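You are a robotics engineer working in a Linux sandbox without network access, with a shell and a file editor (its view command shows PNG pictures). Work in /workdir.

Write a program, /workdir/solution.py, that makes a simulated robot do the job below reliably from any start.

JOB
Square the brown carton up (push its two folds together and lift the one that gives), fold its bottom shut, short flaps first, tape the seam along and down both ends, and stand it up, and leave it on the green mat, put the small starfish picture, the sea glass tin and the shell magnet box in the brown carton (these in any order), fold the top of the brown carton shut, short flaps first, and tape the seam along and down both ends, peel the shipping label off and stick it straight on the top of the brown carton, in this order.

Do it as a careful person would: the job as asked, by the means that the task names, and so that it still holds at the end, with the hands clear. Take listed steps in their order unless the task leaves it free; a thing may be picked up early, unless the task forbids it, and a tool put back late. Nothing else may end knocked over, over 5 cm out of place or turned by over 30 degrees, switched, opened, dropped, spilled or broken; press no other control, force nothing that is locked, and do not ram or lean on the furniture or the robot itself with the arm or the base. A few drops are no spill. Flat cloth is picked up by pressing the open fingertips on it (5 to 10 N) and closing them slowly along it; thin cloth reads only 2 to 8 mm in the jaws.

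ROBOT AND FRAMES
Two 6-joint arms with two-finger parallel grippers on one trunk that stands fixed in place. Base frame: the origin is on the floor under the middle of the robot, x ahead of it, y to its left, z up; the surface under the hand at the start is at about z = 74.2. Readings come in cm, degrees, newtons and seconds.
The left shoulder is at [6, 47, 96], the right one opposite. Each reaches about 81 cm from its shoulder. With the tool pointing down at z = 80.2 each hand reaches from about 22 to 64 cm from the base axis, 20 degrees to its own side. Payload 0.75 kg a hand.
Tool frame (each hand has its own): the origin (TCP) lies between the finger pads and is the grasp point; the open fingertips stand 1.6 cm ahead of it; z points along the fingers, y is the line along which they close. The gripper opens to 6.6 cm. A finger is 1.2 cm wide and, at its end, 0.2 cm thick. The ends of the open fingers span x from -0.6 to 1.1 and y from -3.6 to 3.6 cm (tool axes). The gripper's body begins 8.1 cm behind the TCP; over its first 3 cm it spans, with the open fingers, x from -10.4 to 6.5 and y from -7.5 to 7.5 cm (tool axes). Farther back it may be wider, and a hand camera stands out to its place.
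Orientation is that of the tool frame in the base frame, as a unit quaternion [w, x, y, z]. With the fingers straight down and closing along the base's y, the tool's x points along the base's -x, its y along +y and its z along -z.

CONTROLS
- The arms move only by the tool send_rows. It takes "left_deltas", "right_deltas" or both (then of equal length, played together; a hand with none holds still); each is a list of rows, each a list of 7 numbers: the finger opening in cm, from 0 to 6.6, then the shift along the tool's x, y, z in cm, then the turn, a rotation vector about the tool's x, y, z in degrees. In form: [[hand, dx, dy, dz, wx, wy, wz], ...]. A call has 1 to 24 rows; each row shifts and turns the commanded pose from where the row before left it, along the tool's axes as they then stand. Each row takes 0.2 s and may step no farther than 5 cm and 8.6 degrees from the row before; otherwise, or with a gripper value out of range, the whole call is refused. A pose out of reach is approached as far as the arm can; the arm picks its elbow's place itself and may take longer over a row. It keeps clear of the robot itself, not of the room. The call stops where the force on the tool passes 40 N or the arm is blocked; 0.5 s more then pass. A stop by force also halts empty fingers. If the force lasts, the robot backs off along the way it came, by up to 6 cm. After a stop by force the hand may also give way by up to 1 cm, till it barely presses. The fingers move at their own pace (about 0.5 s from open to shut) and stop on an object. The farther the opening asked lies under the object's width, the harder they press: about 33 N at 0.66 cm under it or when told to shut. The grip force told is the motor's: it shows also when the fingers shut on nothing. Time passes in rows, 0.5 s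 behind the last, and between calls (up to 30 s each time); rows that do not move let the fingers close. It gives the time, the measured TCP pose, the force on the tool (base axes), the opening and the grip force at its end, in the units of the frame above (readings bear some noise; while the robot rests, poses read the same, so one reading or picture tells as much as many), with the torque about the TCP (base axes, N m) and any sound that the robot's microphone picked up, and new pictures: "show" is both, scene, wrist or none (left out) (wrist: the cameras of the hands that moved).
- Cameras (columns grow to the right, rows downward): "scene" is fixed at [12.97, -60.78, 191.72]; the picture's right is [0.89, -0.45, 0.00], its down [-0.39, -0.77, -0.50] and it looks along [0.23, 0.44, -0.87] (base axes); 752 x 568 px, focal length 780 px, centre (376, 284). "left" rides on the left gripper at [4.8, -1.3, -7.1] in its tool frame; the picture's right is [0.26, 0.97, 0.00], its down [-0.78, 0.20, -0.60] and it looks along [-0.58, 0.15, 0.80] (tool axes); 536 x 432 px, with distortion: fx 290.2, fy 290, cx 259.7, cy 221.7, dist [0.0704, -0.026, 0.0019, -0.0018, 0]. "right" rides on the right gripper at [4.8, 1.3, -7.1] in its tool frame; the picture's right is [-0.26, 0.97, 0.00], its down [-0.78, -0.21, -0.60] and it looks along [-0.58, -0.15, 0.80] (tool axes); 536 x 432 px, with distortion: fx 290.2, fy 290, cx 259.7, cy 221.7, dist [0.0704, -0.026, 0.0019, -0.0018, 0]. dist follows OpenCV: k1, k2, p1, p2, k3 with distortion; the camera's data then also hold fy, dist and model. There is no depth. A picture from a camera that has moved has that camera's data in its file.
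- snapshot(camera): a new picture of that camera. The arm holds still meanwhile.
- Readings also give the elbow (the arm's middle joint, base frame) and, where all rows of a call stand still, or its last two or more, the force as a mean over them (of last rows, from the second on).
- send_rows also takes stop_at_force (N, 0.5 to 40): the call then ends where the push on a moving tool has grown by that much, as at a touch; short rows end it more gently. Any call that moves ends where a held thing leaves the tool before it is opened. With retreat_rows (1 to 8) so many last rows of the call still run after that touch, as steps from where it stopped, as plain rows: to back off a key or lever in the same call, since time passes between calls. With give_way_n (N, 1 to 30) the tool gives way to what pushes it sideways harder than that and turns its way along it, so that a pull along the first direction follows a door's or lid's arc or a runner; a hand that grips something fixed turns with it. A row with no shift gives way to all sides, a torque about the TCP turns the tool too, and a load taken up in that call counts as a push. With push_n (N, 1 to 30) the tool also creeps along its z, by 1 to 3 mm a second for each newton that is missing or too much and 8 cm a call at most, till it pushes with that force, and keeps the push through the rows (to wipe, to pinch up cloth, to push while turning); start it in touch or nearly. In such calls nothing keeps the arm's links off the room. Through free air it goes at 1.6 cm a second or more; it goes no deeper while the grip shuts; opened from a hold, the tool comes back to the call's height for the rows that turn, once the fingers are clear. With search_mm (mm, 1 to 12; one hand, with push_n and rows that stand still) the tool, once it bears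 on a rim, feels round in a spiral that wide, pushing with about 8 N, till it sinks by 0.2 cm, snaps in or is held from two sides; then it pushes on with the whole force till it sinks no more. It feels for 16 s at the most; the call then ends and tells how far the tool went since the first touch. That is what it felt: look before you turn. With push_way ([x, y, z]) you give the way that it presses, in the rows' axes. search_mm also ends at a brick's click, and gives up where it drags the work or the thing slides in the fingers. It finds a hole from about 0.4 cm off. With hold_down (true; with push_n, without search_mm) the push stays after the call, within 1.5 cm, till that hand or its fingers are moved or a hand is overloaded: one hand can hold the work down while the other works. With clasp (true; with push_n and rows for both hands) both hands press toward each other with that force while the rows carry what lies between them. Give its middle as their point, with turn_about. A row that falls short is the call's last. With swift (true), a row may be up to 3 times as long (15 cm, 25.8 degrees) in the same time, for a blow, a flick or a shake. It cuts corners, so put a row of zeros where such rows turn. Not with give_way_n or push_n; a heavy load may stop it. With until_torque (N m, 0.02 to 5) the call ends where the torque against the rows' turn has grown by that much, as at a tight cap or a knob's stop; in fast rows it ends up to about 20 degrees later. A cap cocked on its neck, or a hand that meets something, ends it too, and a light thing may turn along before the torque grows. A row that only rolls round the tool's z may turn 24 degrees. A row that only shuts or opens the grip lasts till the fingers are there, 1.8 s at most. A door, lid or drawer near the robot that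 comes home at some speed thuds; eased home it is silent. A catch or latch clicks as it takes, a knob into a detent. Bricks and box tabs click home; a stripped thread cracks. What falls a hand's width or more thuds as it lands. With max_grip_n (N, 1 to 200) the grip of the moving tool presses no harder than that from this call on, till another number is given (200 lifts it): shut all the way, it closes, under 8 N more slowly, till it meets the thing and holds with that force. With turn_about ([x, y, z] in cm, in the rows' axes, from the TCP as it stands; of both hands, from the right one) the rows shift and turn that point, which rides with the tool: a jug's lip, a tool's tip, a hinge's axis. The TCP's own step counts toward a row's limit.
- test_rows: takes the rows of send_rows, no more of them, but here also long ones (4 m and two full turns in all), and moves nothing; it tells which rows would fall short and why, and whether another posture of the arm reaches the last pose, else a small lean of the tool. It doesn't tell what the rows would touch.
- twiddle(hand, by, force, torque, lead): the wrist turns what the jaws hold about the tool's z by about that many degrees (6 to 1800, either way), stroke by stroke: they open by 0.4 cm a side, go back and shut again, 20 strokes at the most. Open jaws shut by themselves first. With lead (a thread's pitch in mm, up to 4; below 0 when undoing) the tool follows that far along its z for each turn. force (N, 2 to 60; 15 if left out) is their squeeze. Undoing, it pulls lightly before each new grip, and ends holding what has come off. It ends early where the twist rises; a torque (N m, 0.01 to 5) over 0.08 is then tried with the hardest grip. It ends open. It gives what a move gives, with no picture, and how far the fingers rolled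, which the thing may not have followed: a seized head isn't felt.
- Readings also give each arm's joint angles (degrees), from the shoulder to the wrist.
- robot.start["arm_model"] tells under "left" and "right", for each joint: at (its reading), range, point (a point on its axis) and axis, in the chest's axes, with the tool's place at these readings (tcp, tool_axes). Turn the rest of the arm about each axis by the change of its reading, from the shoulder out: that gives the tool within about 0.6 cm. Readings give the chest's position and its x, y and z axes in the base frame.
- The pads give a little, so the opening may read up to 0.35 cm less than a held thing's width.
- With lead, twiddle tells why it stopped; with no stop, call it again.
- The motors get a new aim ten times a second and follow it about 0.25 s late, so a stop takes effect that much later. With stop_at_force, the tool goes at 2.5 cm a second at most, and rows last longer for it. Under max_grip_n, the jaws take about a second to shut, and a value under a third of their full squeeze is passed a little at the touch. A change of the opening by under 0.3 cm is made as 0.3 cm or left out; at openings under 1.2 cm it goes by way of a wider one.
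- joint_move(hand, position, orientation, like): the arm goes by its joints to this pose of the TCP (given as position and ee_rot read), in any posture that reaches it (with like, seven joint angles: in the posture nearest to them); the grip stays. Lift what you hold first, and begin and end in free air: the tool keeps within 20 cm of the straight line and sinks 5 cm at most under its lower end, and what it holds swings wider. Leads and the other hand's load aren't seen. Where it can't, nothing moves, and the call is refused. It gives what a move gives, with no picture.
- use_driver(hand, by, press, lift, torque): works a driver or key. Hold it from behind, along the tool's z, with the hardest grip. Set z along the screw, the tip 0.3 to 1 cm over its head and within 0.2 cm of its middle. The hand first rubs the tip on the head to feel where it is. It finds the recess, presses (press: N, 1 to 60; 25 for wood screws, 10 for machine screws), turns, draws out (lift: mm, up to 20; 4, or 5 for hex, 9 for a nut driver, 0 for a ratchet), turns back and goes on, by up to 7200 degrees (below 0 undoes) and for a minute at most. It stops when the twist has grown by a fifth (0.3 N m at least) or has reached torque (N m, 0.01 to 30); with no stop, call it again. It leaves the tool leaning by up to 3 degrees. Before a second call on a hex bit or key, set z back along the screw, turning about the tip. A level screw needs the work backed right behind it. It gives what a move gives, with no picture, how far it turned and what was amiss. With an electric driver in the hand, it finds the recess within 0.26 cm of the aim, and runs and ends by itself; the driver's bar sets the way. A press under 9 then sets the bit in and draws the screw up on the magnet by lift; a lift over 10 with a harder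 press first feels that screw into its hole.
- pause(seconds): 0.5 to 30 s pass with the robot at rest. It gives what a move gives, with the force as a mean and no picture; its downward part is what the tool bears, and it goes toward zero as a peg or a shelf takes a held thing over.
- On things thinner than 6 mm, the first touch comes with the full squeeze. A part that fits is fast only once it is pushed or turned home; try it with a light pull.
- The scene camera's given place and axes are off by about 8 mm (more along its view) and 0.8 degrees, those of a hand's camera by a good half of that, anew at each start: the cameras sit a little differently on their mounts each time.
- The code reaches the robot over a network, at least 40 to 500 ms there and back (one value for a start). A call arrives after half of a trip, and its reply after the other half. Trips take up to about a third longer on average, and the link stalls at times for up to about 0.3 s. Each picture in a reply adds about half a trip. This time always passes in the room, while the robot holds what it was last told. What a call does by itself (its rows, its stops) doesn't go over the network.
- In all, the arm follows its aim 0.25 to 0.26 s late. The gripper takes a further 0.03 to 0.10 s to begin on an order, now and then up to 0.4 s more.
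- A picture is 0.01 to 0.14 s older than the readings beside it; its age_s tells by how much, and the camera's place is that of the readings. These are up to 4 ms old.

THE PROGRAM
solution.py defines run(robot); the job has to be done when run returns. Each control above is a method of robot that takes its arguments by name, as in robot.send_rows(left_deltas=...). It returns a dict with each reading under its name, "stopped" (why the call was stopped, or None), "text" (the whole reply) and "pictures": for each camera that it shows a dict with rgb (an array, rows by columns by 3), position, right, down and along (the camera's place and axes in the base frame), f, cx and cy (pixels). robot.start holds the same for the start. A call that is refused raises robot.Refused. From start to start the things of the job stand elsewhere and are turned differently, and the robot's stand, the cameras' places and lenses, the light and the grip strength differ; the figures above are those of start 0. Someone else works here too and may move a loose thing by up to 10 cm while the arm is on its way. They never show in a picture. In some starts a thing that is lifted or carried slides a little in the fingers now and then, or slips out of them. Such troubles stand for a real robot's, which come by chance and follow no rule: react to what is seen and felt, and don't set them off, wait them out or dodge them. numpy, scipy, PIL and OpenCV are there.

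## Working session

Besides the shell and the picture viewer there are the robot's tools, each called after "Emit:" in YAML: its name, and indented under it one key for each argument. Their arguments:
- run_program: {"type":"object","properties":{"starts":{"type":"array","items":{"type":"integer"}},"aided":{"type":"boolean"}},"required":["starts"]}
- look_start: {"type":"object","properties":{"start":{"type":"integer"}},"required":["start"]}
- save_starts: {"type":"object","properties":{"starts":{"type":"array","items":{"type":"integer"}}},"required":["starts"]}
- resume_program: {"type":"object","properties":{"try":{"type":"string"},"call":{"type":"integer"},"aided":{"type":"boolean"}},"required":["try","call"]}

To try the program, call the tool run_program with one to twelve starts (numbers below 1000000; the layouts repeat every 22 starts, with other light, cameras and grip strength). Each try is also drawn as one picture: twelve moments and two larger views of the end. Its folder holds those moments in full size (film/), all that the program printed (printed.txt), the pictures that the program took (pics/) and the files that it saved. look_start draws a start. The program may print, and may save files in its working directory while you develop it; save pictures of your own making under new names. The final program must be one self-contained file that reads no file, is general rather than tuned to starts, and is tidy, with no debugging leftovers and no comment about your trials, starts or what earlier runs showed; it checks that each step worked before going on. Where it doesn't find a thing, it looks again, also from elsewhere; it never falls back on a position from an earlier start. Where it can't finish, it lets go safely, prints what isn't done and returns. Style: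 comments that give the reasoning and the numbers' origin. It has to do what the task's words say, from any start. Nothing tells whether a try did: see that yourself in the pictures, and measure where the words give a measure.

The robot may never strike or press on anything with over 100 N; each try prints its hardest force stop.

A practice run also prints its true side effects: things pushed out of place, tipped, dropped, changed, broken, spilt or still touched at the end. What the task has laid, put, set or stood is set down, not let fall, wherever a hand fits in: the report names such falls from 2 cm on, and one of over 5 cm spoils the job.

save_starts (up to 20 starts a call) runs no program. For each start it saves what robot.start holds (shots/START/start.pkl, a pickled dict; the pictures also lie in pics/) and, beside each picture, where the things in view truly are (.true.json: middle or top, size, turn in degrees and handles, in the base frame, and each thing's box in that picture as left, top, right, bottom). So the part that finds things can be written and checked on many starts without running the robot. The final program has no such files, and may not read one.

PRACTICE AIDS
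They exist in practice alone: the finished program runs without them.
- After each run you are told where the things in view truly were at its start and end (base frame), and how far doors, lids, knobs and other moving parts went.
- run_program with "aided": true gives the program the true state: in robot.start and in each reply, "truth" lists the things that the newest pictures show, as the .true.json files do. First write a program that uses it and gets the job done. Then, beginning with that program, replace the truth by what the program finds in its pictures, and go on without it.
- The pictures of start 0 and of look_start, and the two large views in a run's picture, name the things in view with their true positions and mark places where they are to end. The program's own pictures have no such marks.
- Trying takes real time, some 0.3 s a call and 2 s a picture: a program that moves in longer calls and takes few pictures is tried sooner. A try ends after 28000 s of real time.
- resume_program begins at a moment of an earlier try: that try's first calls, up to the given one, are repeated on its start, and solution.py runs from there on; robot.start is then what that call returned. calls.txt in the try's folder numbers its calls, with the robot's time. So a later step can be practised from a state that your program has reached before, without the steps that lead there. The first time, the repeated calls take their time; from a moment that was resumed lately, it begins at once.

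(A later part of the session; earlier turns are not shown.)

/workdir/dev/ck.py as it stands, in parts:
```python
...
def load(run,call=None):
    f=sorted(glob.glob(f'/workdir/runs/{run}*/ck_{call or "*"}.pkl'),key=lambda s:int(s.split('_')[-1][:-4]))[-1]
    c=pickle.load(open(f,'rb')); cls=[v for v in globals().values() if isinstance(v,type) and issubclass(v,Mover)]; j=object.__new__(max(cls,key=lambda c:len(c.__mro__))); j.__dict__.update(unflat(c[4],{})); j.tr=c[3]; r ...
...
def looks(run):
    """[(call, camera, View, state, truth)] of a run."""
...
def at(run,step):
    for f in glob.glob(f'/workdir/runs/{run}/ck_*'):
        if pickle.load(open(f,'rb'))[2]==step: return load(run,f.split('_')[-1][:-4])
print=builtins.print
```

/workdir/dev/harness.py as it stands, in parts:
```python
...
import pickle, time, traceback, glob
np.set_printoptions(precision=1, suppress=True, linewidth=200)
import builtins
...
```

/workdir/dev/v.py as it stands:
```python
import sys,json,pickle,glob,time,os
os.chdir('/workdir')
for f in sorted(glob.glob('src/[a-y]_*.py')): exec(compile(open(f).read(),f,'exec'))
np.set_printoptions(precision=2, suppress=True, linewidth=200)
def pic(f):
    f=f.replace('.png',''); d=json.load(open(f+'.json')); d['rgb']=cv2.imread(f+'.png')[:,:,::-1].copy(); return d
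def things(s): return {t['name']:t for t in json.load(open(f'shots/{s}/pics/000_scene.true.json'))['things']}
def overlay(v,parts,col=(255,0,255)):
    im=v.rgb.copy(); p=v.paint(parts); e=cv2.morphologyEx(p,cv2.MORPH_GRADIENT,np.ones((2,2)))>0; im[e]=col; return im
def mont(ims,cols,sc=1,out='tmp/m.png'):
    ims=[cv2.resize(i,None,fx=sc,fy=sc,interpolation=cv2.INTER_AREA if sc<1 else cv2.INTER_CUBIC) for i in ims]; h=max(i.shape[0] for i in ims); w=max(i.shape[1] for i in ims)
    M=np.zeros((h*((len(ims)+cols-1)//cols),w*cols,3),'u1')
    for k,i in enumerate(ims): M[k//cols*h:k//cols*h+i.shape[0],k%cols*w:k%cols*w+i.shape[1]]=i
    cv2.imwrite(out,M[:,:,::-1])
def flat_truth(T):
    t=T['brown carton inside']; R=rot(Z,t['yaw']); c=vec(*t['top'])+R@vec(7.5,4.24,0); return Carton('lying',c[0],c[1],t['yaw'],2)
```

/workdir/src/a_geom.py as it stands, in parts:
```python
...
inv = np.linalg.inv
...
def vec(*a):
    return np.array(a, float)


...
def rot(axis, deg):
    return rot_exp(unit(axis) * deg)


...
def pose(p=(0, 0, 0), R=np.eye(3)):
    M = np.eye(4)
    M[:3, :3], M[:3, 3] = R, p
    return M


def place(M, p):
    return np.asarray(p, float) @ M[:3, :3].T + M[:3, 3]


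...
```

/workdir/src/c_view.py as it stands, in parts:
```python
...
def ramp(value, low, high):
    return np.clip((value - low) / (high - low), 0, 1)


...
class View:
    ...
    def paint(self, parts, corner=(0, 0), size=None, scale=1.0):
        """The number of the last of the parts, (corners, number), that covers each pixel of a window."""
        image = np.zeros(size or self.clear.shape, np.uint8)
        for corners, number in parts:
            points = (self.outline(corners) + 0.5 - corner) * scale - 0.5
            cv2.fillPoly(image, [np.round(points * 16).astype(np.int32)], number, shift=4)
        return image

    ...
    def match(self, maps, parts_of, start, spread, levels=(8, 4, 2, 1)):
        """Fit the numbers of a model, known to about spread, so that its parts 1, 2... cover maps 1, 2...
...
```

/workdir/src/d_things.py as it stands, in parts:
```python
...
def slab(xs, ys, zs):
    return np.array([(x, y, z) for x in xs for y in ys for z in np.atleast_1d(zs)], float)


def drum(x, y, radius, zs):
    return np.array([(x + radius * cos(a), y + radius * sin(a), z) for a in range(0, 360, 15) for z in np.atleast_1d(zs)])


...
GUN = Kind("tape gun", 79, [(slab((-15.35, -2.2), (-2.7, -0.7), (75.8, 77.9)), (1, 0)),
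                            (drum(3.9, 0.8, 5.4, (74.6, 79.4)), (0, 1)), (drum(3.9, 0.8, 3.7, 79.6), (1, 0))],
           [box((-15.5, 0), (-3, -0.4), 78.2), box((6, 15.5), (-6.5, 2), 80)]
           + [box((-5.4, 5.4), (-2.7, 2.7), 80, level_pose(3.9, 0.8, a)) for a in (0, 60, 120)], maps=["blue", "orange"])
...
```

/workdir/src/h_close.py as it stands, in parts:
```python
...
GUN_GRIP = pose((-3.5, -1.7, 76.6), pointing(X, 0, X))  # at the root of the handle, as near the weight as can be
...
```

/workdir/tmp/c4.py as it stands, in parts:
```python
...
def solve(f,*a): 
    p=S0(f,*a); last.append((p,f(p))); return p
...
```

View /workdir/tmp/m.png

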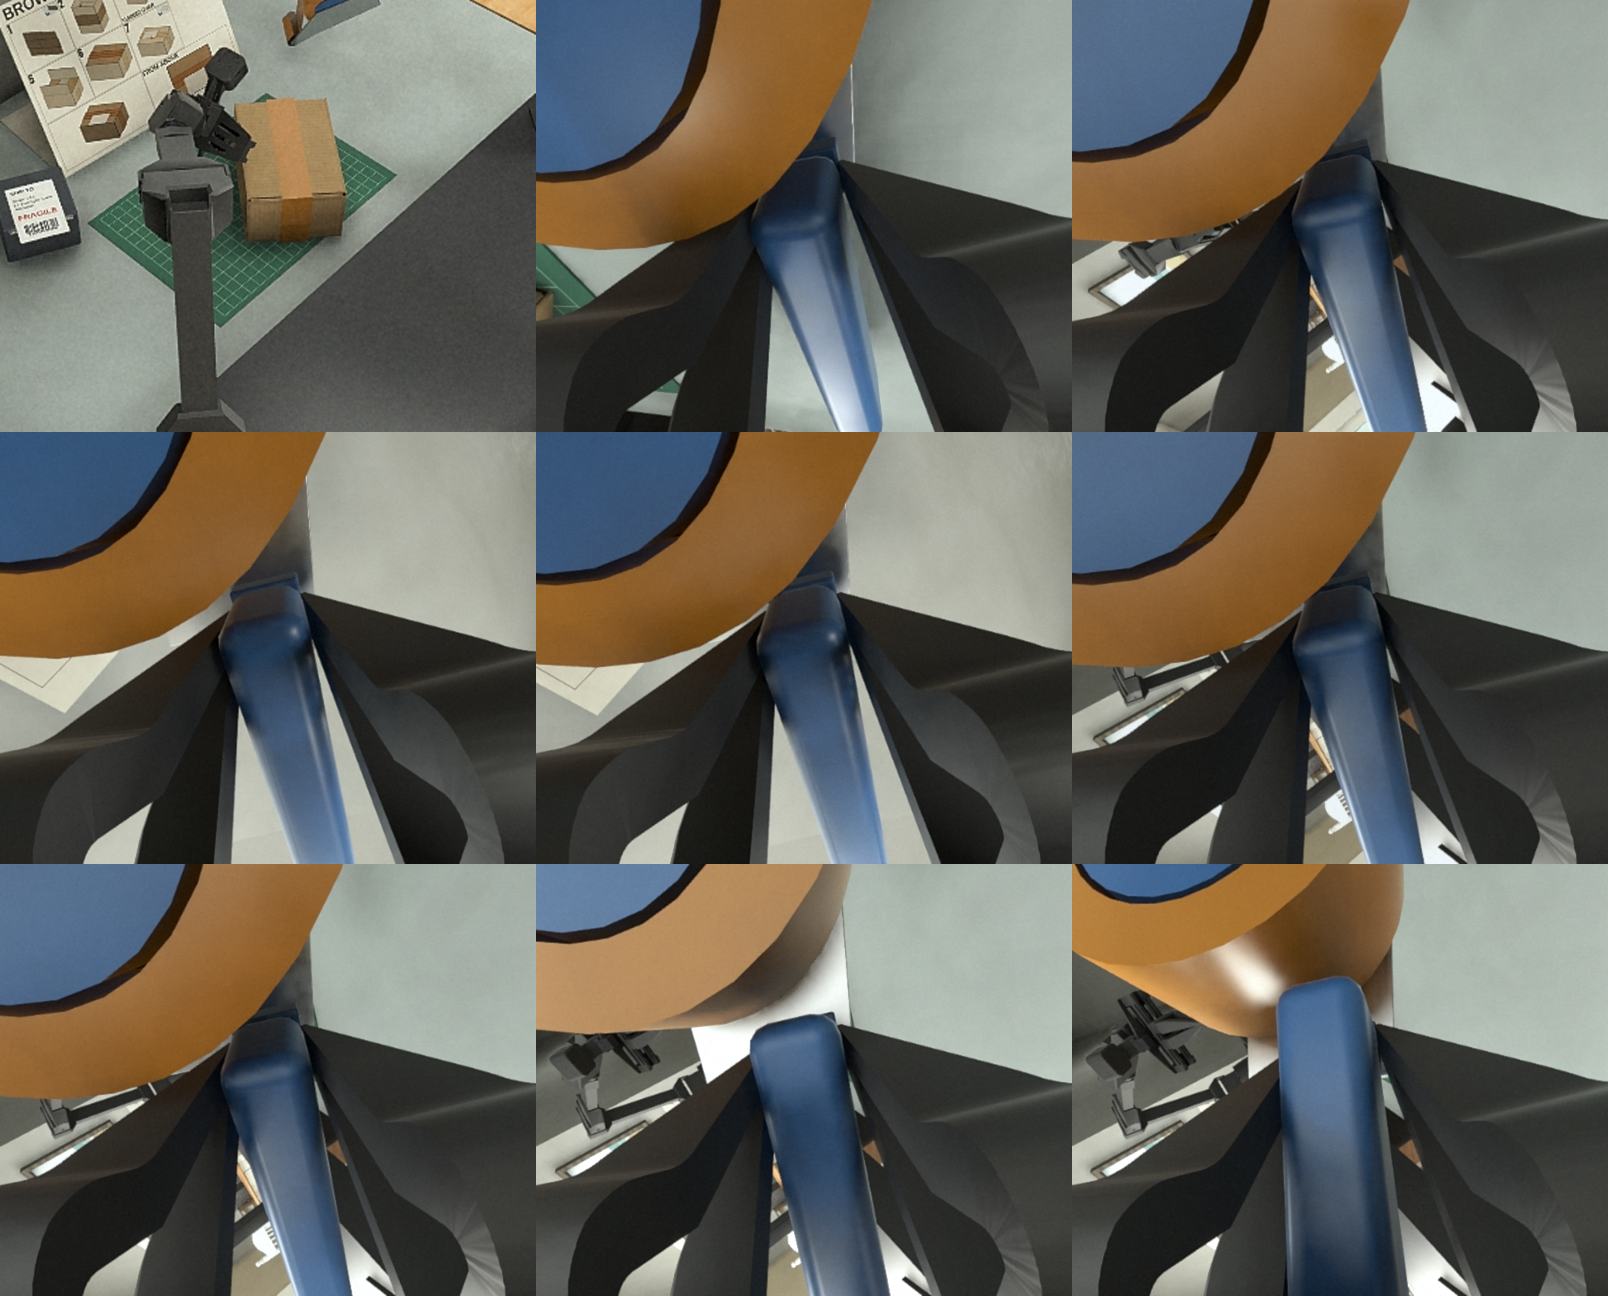

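```bash
cd /workdir; cat > tmp/r1.py <<'E'
exec(open('/workdir/dev/ck.py').read())
def rawlooks(run):
    f=open(f'runs/{run}/looks.pkl','rb'); raw=[]
    while True:
        try: raw.append(pickle.load(f))
        except EOFError: break
    return raw
run='077_start28'; R=[(l,r) for l,r in zip(looks(run),rawlooks(run)) if l[1]=='right' and 1.5<r[5][1][1]<2.8]
SW=[1,6,10,7,6,6,25,50,49,49]
if __name__=='__main__':
  ims=[]
  for (l,r),sw in list(zip(R,SW))[:8]:
    v=l[2](); read=r[5][1][0]; held=read@inv(GUN_GRIP@pose(R=rot(Y,sw))); print(l[0],l[4].get('blue tape gun'))
    im=overlay(v,GUN.at(held)); 
    if sw in(1,10,25): ims+=[im,np.uint8(255*np.dstack([v.orange,v.clear*0.3,v.blue])),np.uint8(np.dstack([ramp(v.redness-v.blueness,-1,1.5)]*3)*255)]
  mont(ims,3,1)
E
python3 tmp/r1.py | cut -c1-250
```

```text
622 {'name': 'blue tape gun', 'centre': [52.3, -37.6, 77.2], 'size': [30.7, 12.5, 5.8], 'yaw': np.float64(1.8723477668208492), 'tilt': 4, 'foot_top_z': [73.7, 80.6], 'handles': [[43.0, -39.7, 77.0]]}
626 {'name': 'blue tape gun', 'centre': [53.0, -42.8, 90.8], 'size': [30.7, 12.5, 5.8], 'yaw': np.float64(6.872347766820849), 'tilt': 59, 'foot_top_z': [81.9, 99.7], 'handles': [[43.7, -44.9, 90.7]]}
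632 {'name': 'blue tape gun', 'centre': [53.3, -20.0, 99.3], 'size': [30.7, 12.5, 5.8], 'yaw': np.float64(129.87234776682084), 'tilt': 94, 'foot_top_z': [82.7, 115.8], 'handles': [[55.3, -22.8, 108.2]]}
684 {'name': 'blue tape gun', 'centre': [53.3, -20.2, 99.2], 'size': [30.7, 12.5, 5.8], 'yaw': np.float64(136.87234776682084), 'tilt': 91, 'foot_top_z': [82.8, 115.6], 'handles': [[55.7, -22.5, 108.1]]}
692 {'name': 'blue tape gun', 'centre': [53.2, -43.0, 90.8], 'size': [30.7, 12.5, 5.8], 'yaw': np.float64(3.872347766820849), 'tilt': 60, 'foot_top_z': [82.3, 99.4], 'handles': [[43.8, -44.5, 90.4]]}
696 {'name': 'blue tape gun', 'centre': [53.2, -43.1, 90.9], 'size': [30.7, 12.5, 5.8], 'yaw': np.float64(3.872347766820849), 'tilt': 60, 'foot_top_z': [82.5, 99.4], 'handles': [[43.8, -44.5, 90.5]]}
700 {'name': 'blue tape gun', 'centre': [53.3, -42.1, 90.4], 'size': [30.7, 12.5, 5.8], 'yaw': np.float64(19.872347766820848), 'tilt': 63, 'foot_top_z': [79.8, 101.1], 'handles': [[44.7, -46.0, 91.4]]}
704 {'name': 'blue tape gun', 'centre': [53.0, -40.8, 89.6], 'size': [30.7, 12.5, 5.8], 'yaw': np.float64(41.87234776682085), 'tilt': 69, 'foot_top_z': [76.2, 103.0], 'handles': [[46.8, -47.3, 92.7]]}
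```

View /workdir/tmp/m.png

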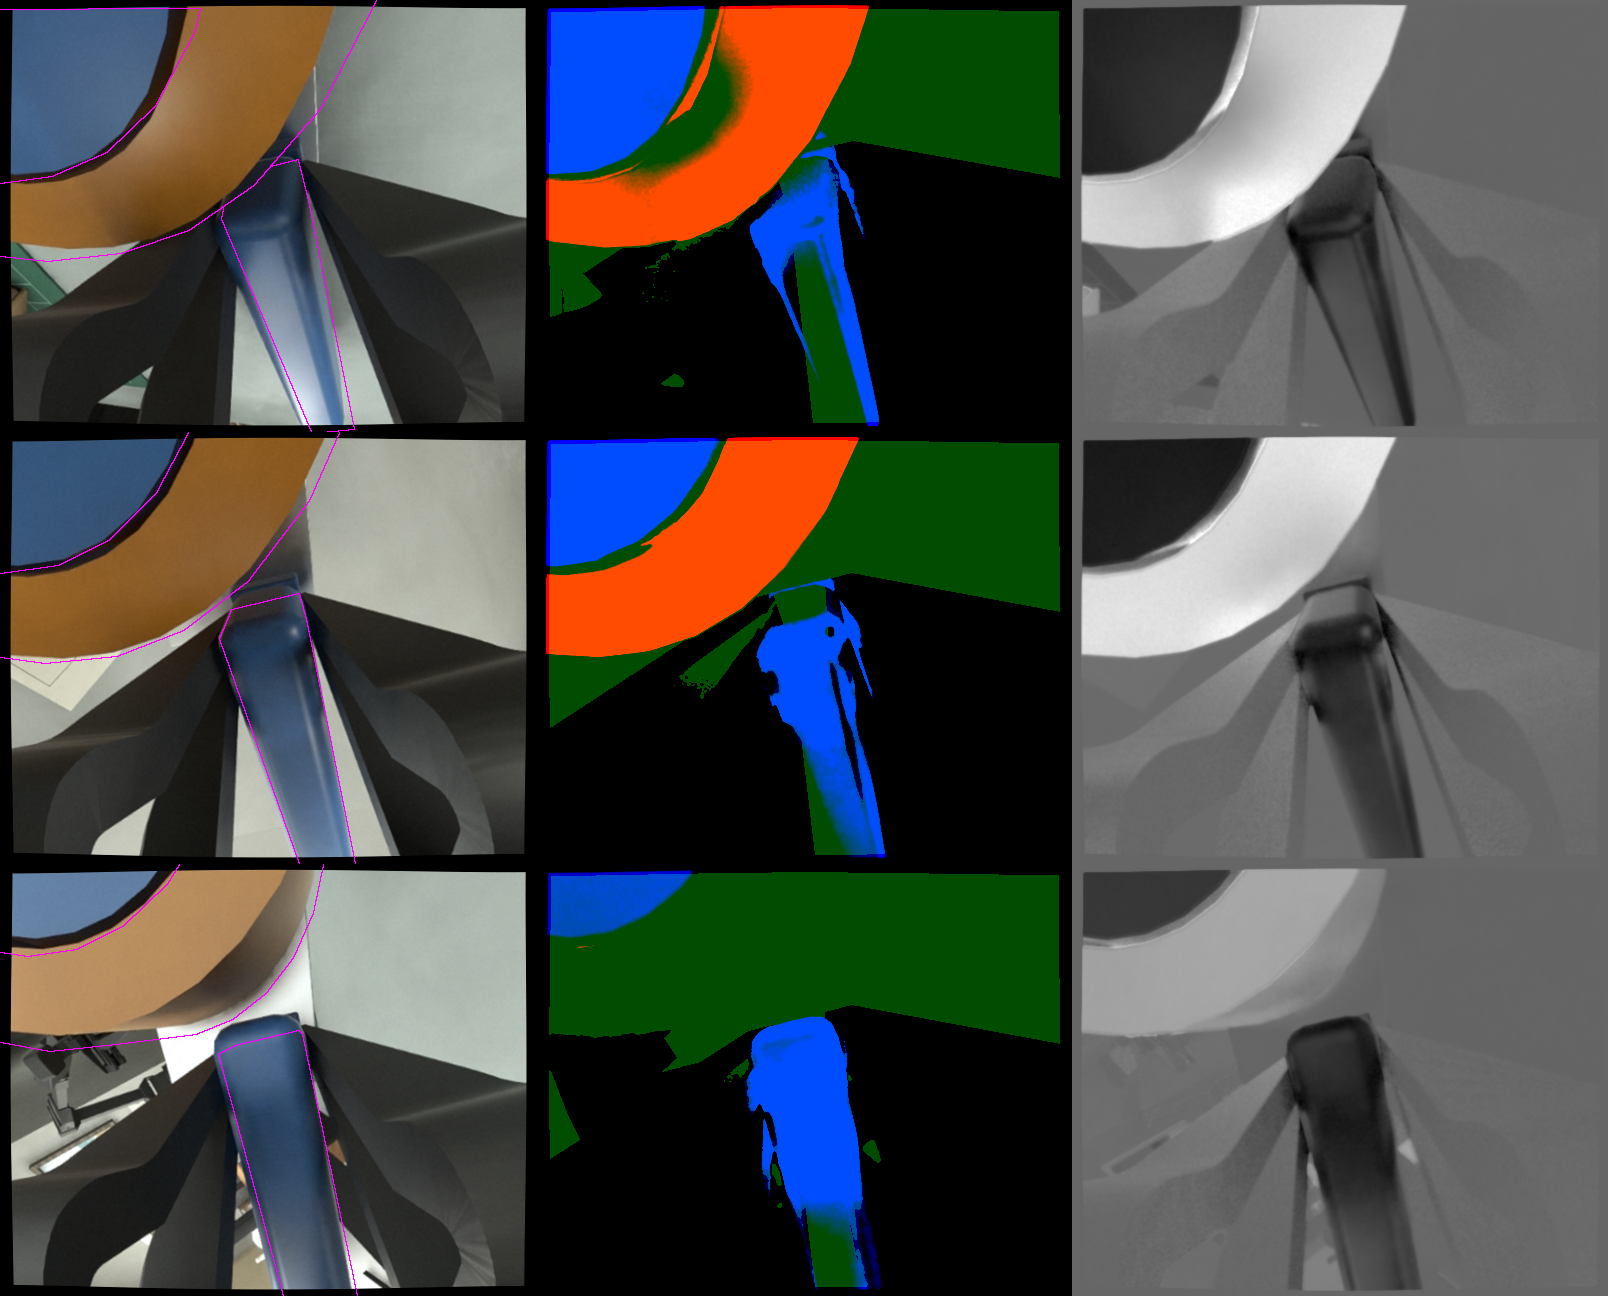

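```bash
cd /workdir; for r in runs/07[56]_*; do awk -v r=${r#runs/} '/in hand/{s=$0; getline; sub(/.*G\[/,"G["); if($0!~/^G/){getline; getline; sub(/.*G\[/,"G[")}; gsub(/ +/," ",s); print r,s,substr($0,1,32)}' $r/log.txt; done | cut -c1-130
```

```text
075_start0  in hand [-0.5 0. 0. ] [0. 4.9 0. ] agree 0.89 G[-0.1 -0.1 0.4] tw1,2
075_start1  in hand [-0.1 0. 0. ] [0. 7.7 0. ] agree 0.89 G[-0.1 0.1 0.4] tw1,4
075_start10  in hand [-0.1 0. -0.3] [0. 3. 0.] agree 0.72 G[0.3 -0.1 -0.4] tw1,-0
075_start11  in hand [-0.2 0. 0.2] [0. 6.9 0. ] agree 0.84 G[0.3 0.0 0.5] tw1,2
075_start3  in hand [ 1.3 0. -4.1] [ 0. 28. 0.] agree 0.50 G[2.7 0.1 -4.4] tw0,-15
075_start4  in hand [-0.4 0. -0. ] [0. 6.6 0. ] agree 0.89 G[-0.2 -0.2 0.3] tw1,1
075_start5  in hand [-0.2 0. -0.5] [0. 2.1 0. ] agree 0.74 G[0.1 0.0 -0.5] tw0,-0
075_start5  in hand [-0.5 0. -0.5] [0. 2.2 0. ] agree 0.74 G[-0.2 0.0 -0.5] tw0,-1
075_start6  in hand [ 6.7 0. -4.3] [ 0. 32.3 0. ] agree 0.69 G[6.6 0.1 -2.6] tw3,27
075_start7  in hand [ 0.1 0. -0.1] [ 0. 11.3 0. ] agree 0.92 G[0.2 0.0 0.3] tw1,6
075_start8  in hand [ 0.5 0. -0.1] [0. 2.6 0. ] agree 0.89 G[0.6 0.0 0.1] tw1,-1
076_start13  in hand [0. 0. 0.] [0. 5. 0.] agree 0.33 G[1.5 -0.0 -3.8] tw1,-24
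076_start13  in hand [-0.2 0. -0.7] [0. 5. 0.] agree 0.74 G[0.4 -0.1 -0.5] tw0,2
076_start13  in hand [0. 0. 0.] [0. 5. 0.] agree 0.35 G[0.6 -0.0 -3.9] tw5,-47
076_start13  in hand [-0.4 0. -0.9] [0. 4.6 0. ] agree 0.71 G[-0.1 0.0 -0.8] tw0,2
076_start14  in hand [0. 0. 0.] [0. 5. 0.] agree 0.69 G[0.2 0.2 0.2] tw0,1
076_start14  in hand [ 0.2 0. -0.4] [0. 4.1 0. ] agree 0.70 G[0.4 0.2 -0.4] tw1,1
076_start14  in hand [0. 0. 0.] [0. 5. 0.] agree 0.68 G[0.3 0.1 -0.2] tw0,-1
076_start14  in hand [ 0.2 0. -0.3] [0. 6.1 0. ] agree 0.71 G[0.5 0.1 -0.1] tw1,0
076_start17  in hand [0. 0. 0.] [0. 5. 0.] agree 0.68 G[0.6 0.1 0.5] tw0,3
076_start17  in hand [0. 0. 0.] [0. 5. 0.] agree 0.68 G[0.6 0.2 0.2] tw0,1
076_start19  in hand [-0.7 0. -0.7] [0. 4.6 0. ] agree 0.76 G[-0.3 -0.0 -0.2] tw1,2
076_start19  in hand [-0.6 0. -0.5] [0. 4.4 0. ] agree 0.77 G[-0.2 0.0 -0.3] tw1,1
076_start19  in hand [-0.5 0. -0.7] [0. 4.7 0. ] agree 0.77 G[-0.3 0.0 -0.6] tw1,2
076_start19  in hand [-0.8 0. -0.6] [0. 4.3 0. ] agree 0.77 G[-0.4 -0.0 -0.4] tw1,2
076_start2  in hand [0. 0. 0.] [0. 5. 0.] agree 0.53 G[0.7 -0.1 -4.0] tw5,-47
076_start2  in hand [0. 0. 0.] [0. 5. 0.] agree 0.67 G[0.4 0.0 0.3] tw0,2
076_start2  in hand [0. 0. 0.] [0. 5. 0.] agree 0.56 G[1.0 0.0 -3.1] tw5,-44
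076_start2  in hand [0. 0. 0.] [0. 5. 0.] agree 0.66 G[0.4 0.0 0.4] tw1,2
076_start22  in hand [-0.7 0. -0.6] [0. 6.1 0. ] agree 0.76 G[-0.4 0.2 -0.3] tw1,1
076_start22  in hand [-0.9 0. -0.8] [0. 5.8 0. ] agree 0.78 G[-0.5 0.2 -0.4] tw1,1
076_start23  in hand [-0.1 0. -0.1] [0. 6.1 0. ] agree 0.77 G[0.1 -0.2 -0.3] tw1,1
076_start23  in hand [-0.3 0. -0.9] [0. 4.9 0. ] agree 0.78 G[-0.1 -0.2 -0.8] tw1,3
076_start25  in hand [ 0.1 0. -1. ] [0. 5.2 0. ] agree 0.74 G[0.3 0.1 -0.5] tw1,3
076_start25  in hand [-0.1 0. -1. ] [0. 4.9 0. ] agree 0.74 G[0.3 0.1 -0.5] tw1,3
076_start25  in hand [0. 0. 0.] [0. 5. 0.] agree 0.66 G[-0.2 0.1 -0.4] tw1,-5
076_start25  in hand [ 0.1 0. -0.8] [0. 4.7 0. ] agree 0.73 G[0.4 0.1 -0.4] tw1,2
076_start25  in hand [-0.1 0. -0. ] [0. 7.1 0. ] agree 0.71 G[0.4 0.0 0.2] tw-0,-0
076_start28  in hand [-0.7 0. -0.7] [0. 5.2 0. ] agree 0.80 G[-0.3 -0.1 -0.5] tw1,2
076_start28  in hand [-0.6 0. 0.2] [0. 8. 0.] agree 0.79 G[-0.2 -0.1 0.0] tw1,-0
076_start32  in hand [0. 0. 0.] [0. 5. 0.] agree 0.70 G[0.1 -0.0 0.3] tw1,2
076_start32  in hand [-0. 0. -0.5] [0. 5.1 0. ] agree 0.70 G[0.4 -0.1 -0.3] tw1,1
076_start8  in hand [-0.5 0. -0.8] [0. 5.1 0. ] agree 0.77 G[0.1 -0.1 -0.3] tw-0,2
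```

```bash
cd /workdir; cat > tmp/r2.py <<'E'
exec(open('/workdir/tmp/r1.py').read().split("if __name__")[0])
def parts_for(g):
    cx,cy,ro,rh,zf,zh,x1,hz=g
    return [(drum(cx,cy,ro,(74.6,zf)),2),(drum(cx,cy,rh,zh),1),(slab((-15.35,x1),(-2.75,-0.65),(75,hz)),1)]
g0=vec(3.9,0.8,5.2,3.6,79.4,79.6,-2.0,77.9)
def fitone(v,read,g,start,spread):
    held=read@inv(GUN_GRIP); pivot=pose(GUN_GRIP[:3,3])
    def moved(p): return pivot@pose(p[:3],rot(Y,p[3]))@inv(pivot)
    def parts(p): return [(place(held@moved(p),c),n) for c,n in parts_for(g)]
    maps=[ramp(v.blueness-v.redness,0.1,0.25),v.card]
    fit,ag=v.match(maps,parts,start,spread,(16,8,4))
    return fit,ag,parts(fit)
if __name__=='__main__':
  ims=[]; first=None
  for (l,r),sw in list(zip(R,SW))[:8]:
    v=l[2](); read=r[5][1][0]; t=time.time()
    fit,ag,P=fitone(v,read,g0,(0,0,0,5),(0.5,0.2,0.5,15))
    if first is None: first=fitone(v,read,g0,(0,0,0,0),(0.5,0.2,0.5,0.1))[0]; print('first',first)
    f2,a2,P2=fitone(v,read,g0,first+(0,0,0,5),(0.2,0.01,0.01,15))
    print(sw,np.round(fit,2),'%.2f'%ag,np.round(f2,2),'%.2f'%a2,v.misfit,'%.1fs'%(time.time()-t)); ims.append(overlay(v,P))
  mont(ims,4,0.8)
E
sed -i 's/precision=1/precision=2/' dev/harness.py; python3 tmp/r2.py;  sed -i 's/precision=2/precision=1/' dev/harness.py
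```

```text
first [-0.05  0.19 -0.09  0.1 ]
1 [-0.35  0.23  0.32  6.1 ] 0.93 [-0.31  0.23 -0.02  4.03] 0.93 11237.4345703125 0.8s
6 [-0.26  0.03  0.38  9.  ] 0.96 [-0.2   0.12 -0.05  6.02] 0.96 7762.859375 0.6s
10 [-0.36 -0.02  0.44 16.99] 0.95 [-0.41  0.14  0.02 15.4 ] 0.96 7975.7197265625 0.5s
7 [-0.46 -0.13  0.59 16.26] 0.96 [-0.41  0.05 -0.07 10.86] 0.96 8491.20703125 0.6s
6 [-0.34 -0.1   0.64 14.2 ] 0.97 [-0.23  0.12  0.02  7.68] 0.97 8185.8916015625 0.6s
6 [-0.36 -0.08  0.63 14.24] 0.98 [-0.21  0.11 -0.08  6.78] 0.97 7499.294921875 0.6s
25 [ 0.13  0.09 -0.27 21.34] 0.93 [ 0.1   0.15 -0.08 22.91] 0.93 7307.318359375 0.6s
50 [ 0.65  0.25 -0.61 58.81] 0.93 [  0.69   0.18  -0.06 -10.22] 0.82 21465.126953125 0.6s
```

View /workdir/tmp/m.png

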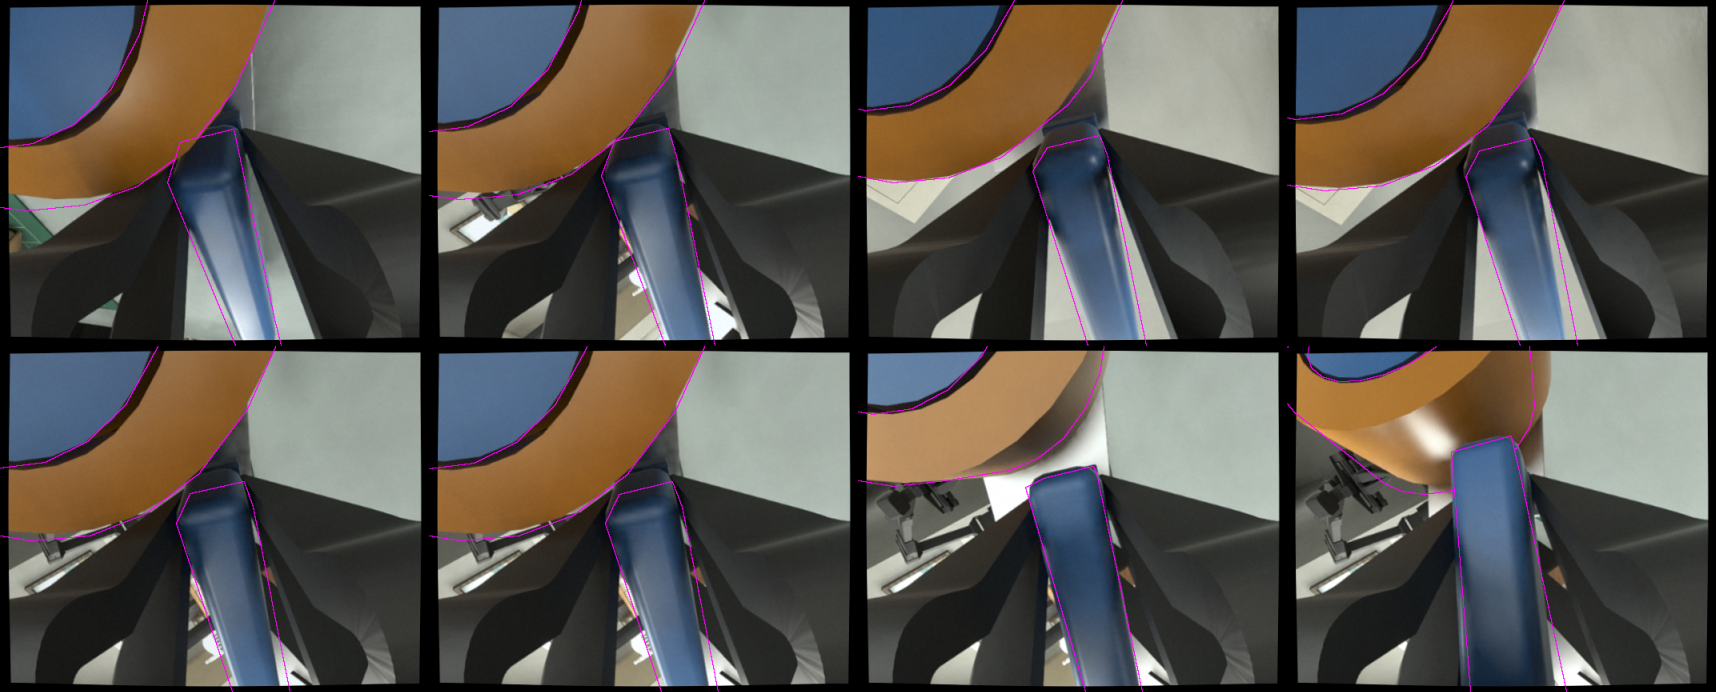

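```bash
cd /workdir; cat > tmp/r3.py <<'E'
exec(open('/workdir/tmp/r1.py').read().split("if __name__")[0])
np.set_printoptions(precision=2)
def parts_for(g):
    cx,cy,ro,rh,zf,zh,x1,hz,y0,y1,zb=g[:11]
    return [(drum(cx,cy,ro,(74.6,zf)),2),(drum(cx,cy,rh,zh),1),(slab((-15.35,x1),(y0,y1),(zb,hz)),1)]
g0=vec(3.9,0.8,5.2,3.6,79.4,79.6,-2.0,77.9,-2.75,-0.65,75, 0,0)
sg=vec(.3,.3,.3,.3,.3,.3,.3,.3,.2,.2,.5, .5,.5)
V=[(l[2](),r[5][1][0]) for l,r in R[1:8]]; S0=vec(*SW[1:8])
def sh(im): return cv2.GaussianBlur(cv2.resize(np.float32(im),(134,108),interpolation=cv2.INTER_AREA),(0,0),1.2)
D=[]
for v,read in V:
    care=sh(v.clear); D.append((care,[sh(m*v.clear)/np.maximum(care,.05) for m in (ramp(v.blueness-v.redness,0.1,0.25),v.card)]))
def P(k,g,s):
    pv=pose(GUN_GRIP[:3,3]+(g[11],0,g[12])); M=V[k][1]@inv(GUN_GRIP)@pv@pose(R=rot(Y,s))@inv(pv)
    return [(place(M,c),n) for c,n in parts_for(g)]
def res(p):
    g=g0+p[:13]*sg; out=[p*3]
    for k,(v,_) in enumerate(V):
        im=v.paint(P(k,g,S0[k]+p[13+k]*0.7)); out+=[((sh(im==n+1)-D[k][1][n])*D[k][0]).ravel() for n in (0,1)]
    return np.concatenate(out)
p=np.zeros(13+len(V))
for it in range(10):
    r=res(p); J=np.array([(res(p+d)-res(p-d))/0.2 for d in 0.1*np.eye(len(p))]); p=p-np.linalg.solve(J@J.T,J@r)
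print((r**2).sum(),g0+p[:13]*sg,S0+p[13:]*.7)
mont([overlay(V[k][0],P(k,g0+p[:13]*sg,S0[k]+p[13+k]*.7)) for k in range(len(V))],4,0.8)
E
python3 tmp/r3.py
```

```text
1318.969441905477 [ 3.6   0.77  5.16  3.5  79.44 79.37 -2.27 78.33 -2.8  -0.54 75.7   0.05 -0.91] [ 5.96  9.64  6.52  6.33  6.41 24.74 49.99]
```

View /workdir/tmp/m.png

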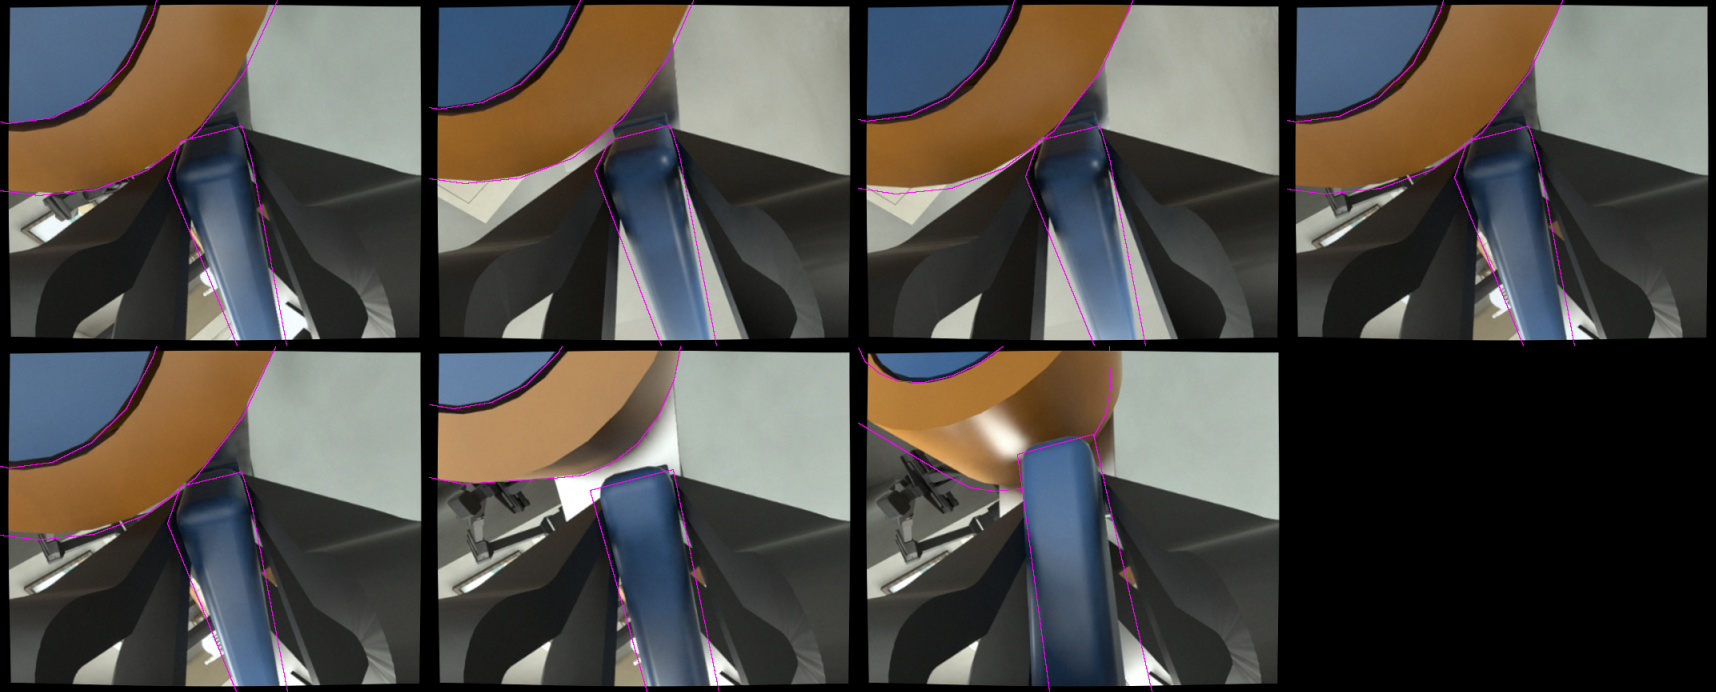

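```bash
cd /workdir; cat > tmp/r4.py <<'E'
exec(open('/workdir/tmp/r1.py').read().split("if __name__")[0])
np.set_printoptions(precision=2)
GUN_ROLL = [(drum(3.6, 0.8, 5.15, (74.6, 79.4)), 2), (drum(3.6, 0.8, 3.5, 79.4), 1)]
PV=pose((-3.5,-1.7,75.7))
def see(v,read,start,spread):
    gun=read@inv(GUN_GRIP)
    def parts(p): return [(place(gun@PV@pose(R=rot(Y,p[3]))@inv(PV)@pose(p[:3]),c),n) for c,n in GUN_ROLL]
    f,a=v.match([ramp(v.blueness-v.redness,0.1,0.25),v.card],parts,start,spread,(16,8,4)); return f,a,v.misfit
V=[(l[2](),r[5][1][0]) for l,r in R[:8]]
for ref in (0,1):
  seat,a,m=see(*V[ref],(0,0,0,SW[ref]),(.5,.2,.5,.001)); print('seat',seat,a,m)
  for k in range(8):
    print(SW[k],*[ '%s %.2f |'%(f,a) for f,a,m in (see(*V[k],(*seat[:3],8),s) for s in ((1e-3,1e-3,1e-3,15),(.3,1e-3,1e-3,15),(.3,.2,1e-3,15)))])
E
python3 tmp/r4.py
```

```text
seat [ 0.03  0.28 -0.1   1.  ] 0.9670232534408569 13553.857421875
1 [ 0.03  0.28 -0.1   0.96] 0.97 | [ 0.08  0.29 -0.1   0.3 ] 0.97 | [ 0.13  0.25 -0.1  -0.33] 0.96 |
6 [ 0.04  0.28 -0.1   2.67] 0.96 | [-0.14  0.27 -0.1   5.67] 0.97 | [ 0.12  0.09 -0.1   2.88] 0.97 |
10 [ 0.03  0.28 -0.1   7.18] 0.93 | [-0.51  0.28 -0.1  17.05] 0.97 | [-0.1   0.03 -0.1  10.42] 0.97 |
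7 [ 0.03  0.28 -0.1   3.68] 0.92 | [-0.49  0.28 -0.1  12.81] 0.96 | [ 0.05 -0.09 -0.1   5.62] 0.97 |
6 [ 0.03  0.28 -0.1   3.21] 0.95 | [-0.26  0.28 -0.1   8.6 ] 0.97 | [ 0.18 -0.06 -0.1   4.11] 0.98 |
6 [ 0.04  0.29 -0.1   3.26] 0.96 | [-0.26  0.28 -0.1   8.75] 0.97 | [ 0.2  -0.06 -0.1   3.68] 0.98 |
25 [ 0.03  0.28 -0.1  23.3 ] 0.91 | [ 0.1   0.28 -0.1  20.57] 0.91 | [ 0.51 -0.43 -0.1  12.63] 0.92 |
50 [ 0.03  0.28 -0.1  50.07] 0.82 | [ 1.37  0.28 -0.1  -9.64] 0.72 | [ 0.48 -1.28 -0.1  19.23] 0.86 |
seat [-0.05  0.06  0.09  6.  ] 0.9761101007461548 10838.390625
1 [-0.05  0.06  0.09  3.86] 0.93 | [0.11 0.06 0.09 1.69] 0.94 | [0.01 0.27 0.09 1.62] 0.96 |
6 [-0.05  0.06  0.09  5.95] 0.98 | [-0.06  0.05  0.09  6.24] 0.97 | [-0.06  0.06  0.09  6.18] 0.97 |
10 [-0.05  0.06  0.09  9.43] 0.95 | [-0.34  0.06  0.09 14.39] 0.97 | [-0.27  0.01  0.09 13.19] 0.97 |
7 [-0.05  0.06  0.09  6.4 ] 0.95 | [-0.39  0.06  0.09 11.78] 0.96 | [-0.1  -0.12  0.09  8.22] 0.96 |
6 [-0.05  0.06  0.09  6.63] 0.98 | [-0.15  0.05  0.09  8.32] 0.98 | [ 0.03 -0.07  0.09  6.39] 0.99 |
6 [-0.05  0.06  0.09  6.71] 0.98 | [-0.12  0.06  0.1   7.93] 0.98 | [ 0.03 -0.08  0.09  6.51] 0.98 |
25 [-0.05  0.06  0.09 23.25] 0.89 | [ 0.13  0.06  0.09 19.7 ] 0.90 | [ 0.51 -0.52  0.09 11.87] 0.91 |
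50 [-0.04  0.06  0.1  54.65] 0.83 | [ 0.08  0.06  0.1  56.15] 0.84 | [ 0.73 -1.54  0.09 12.16] 0.85 |
```

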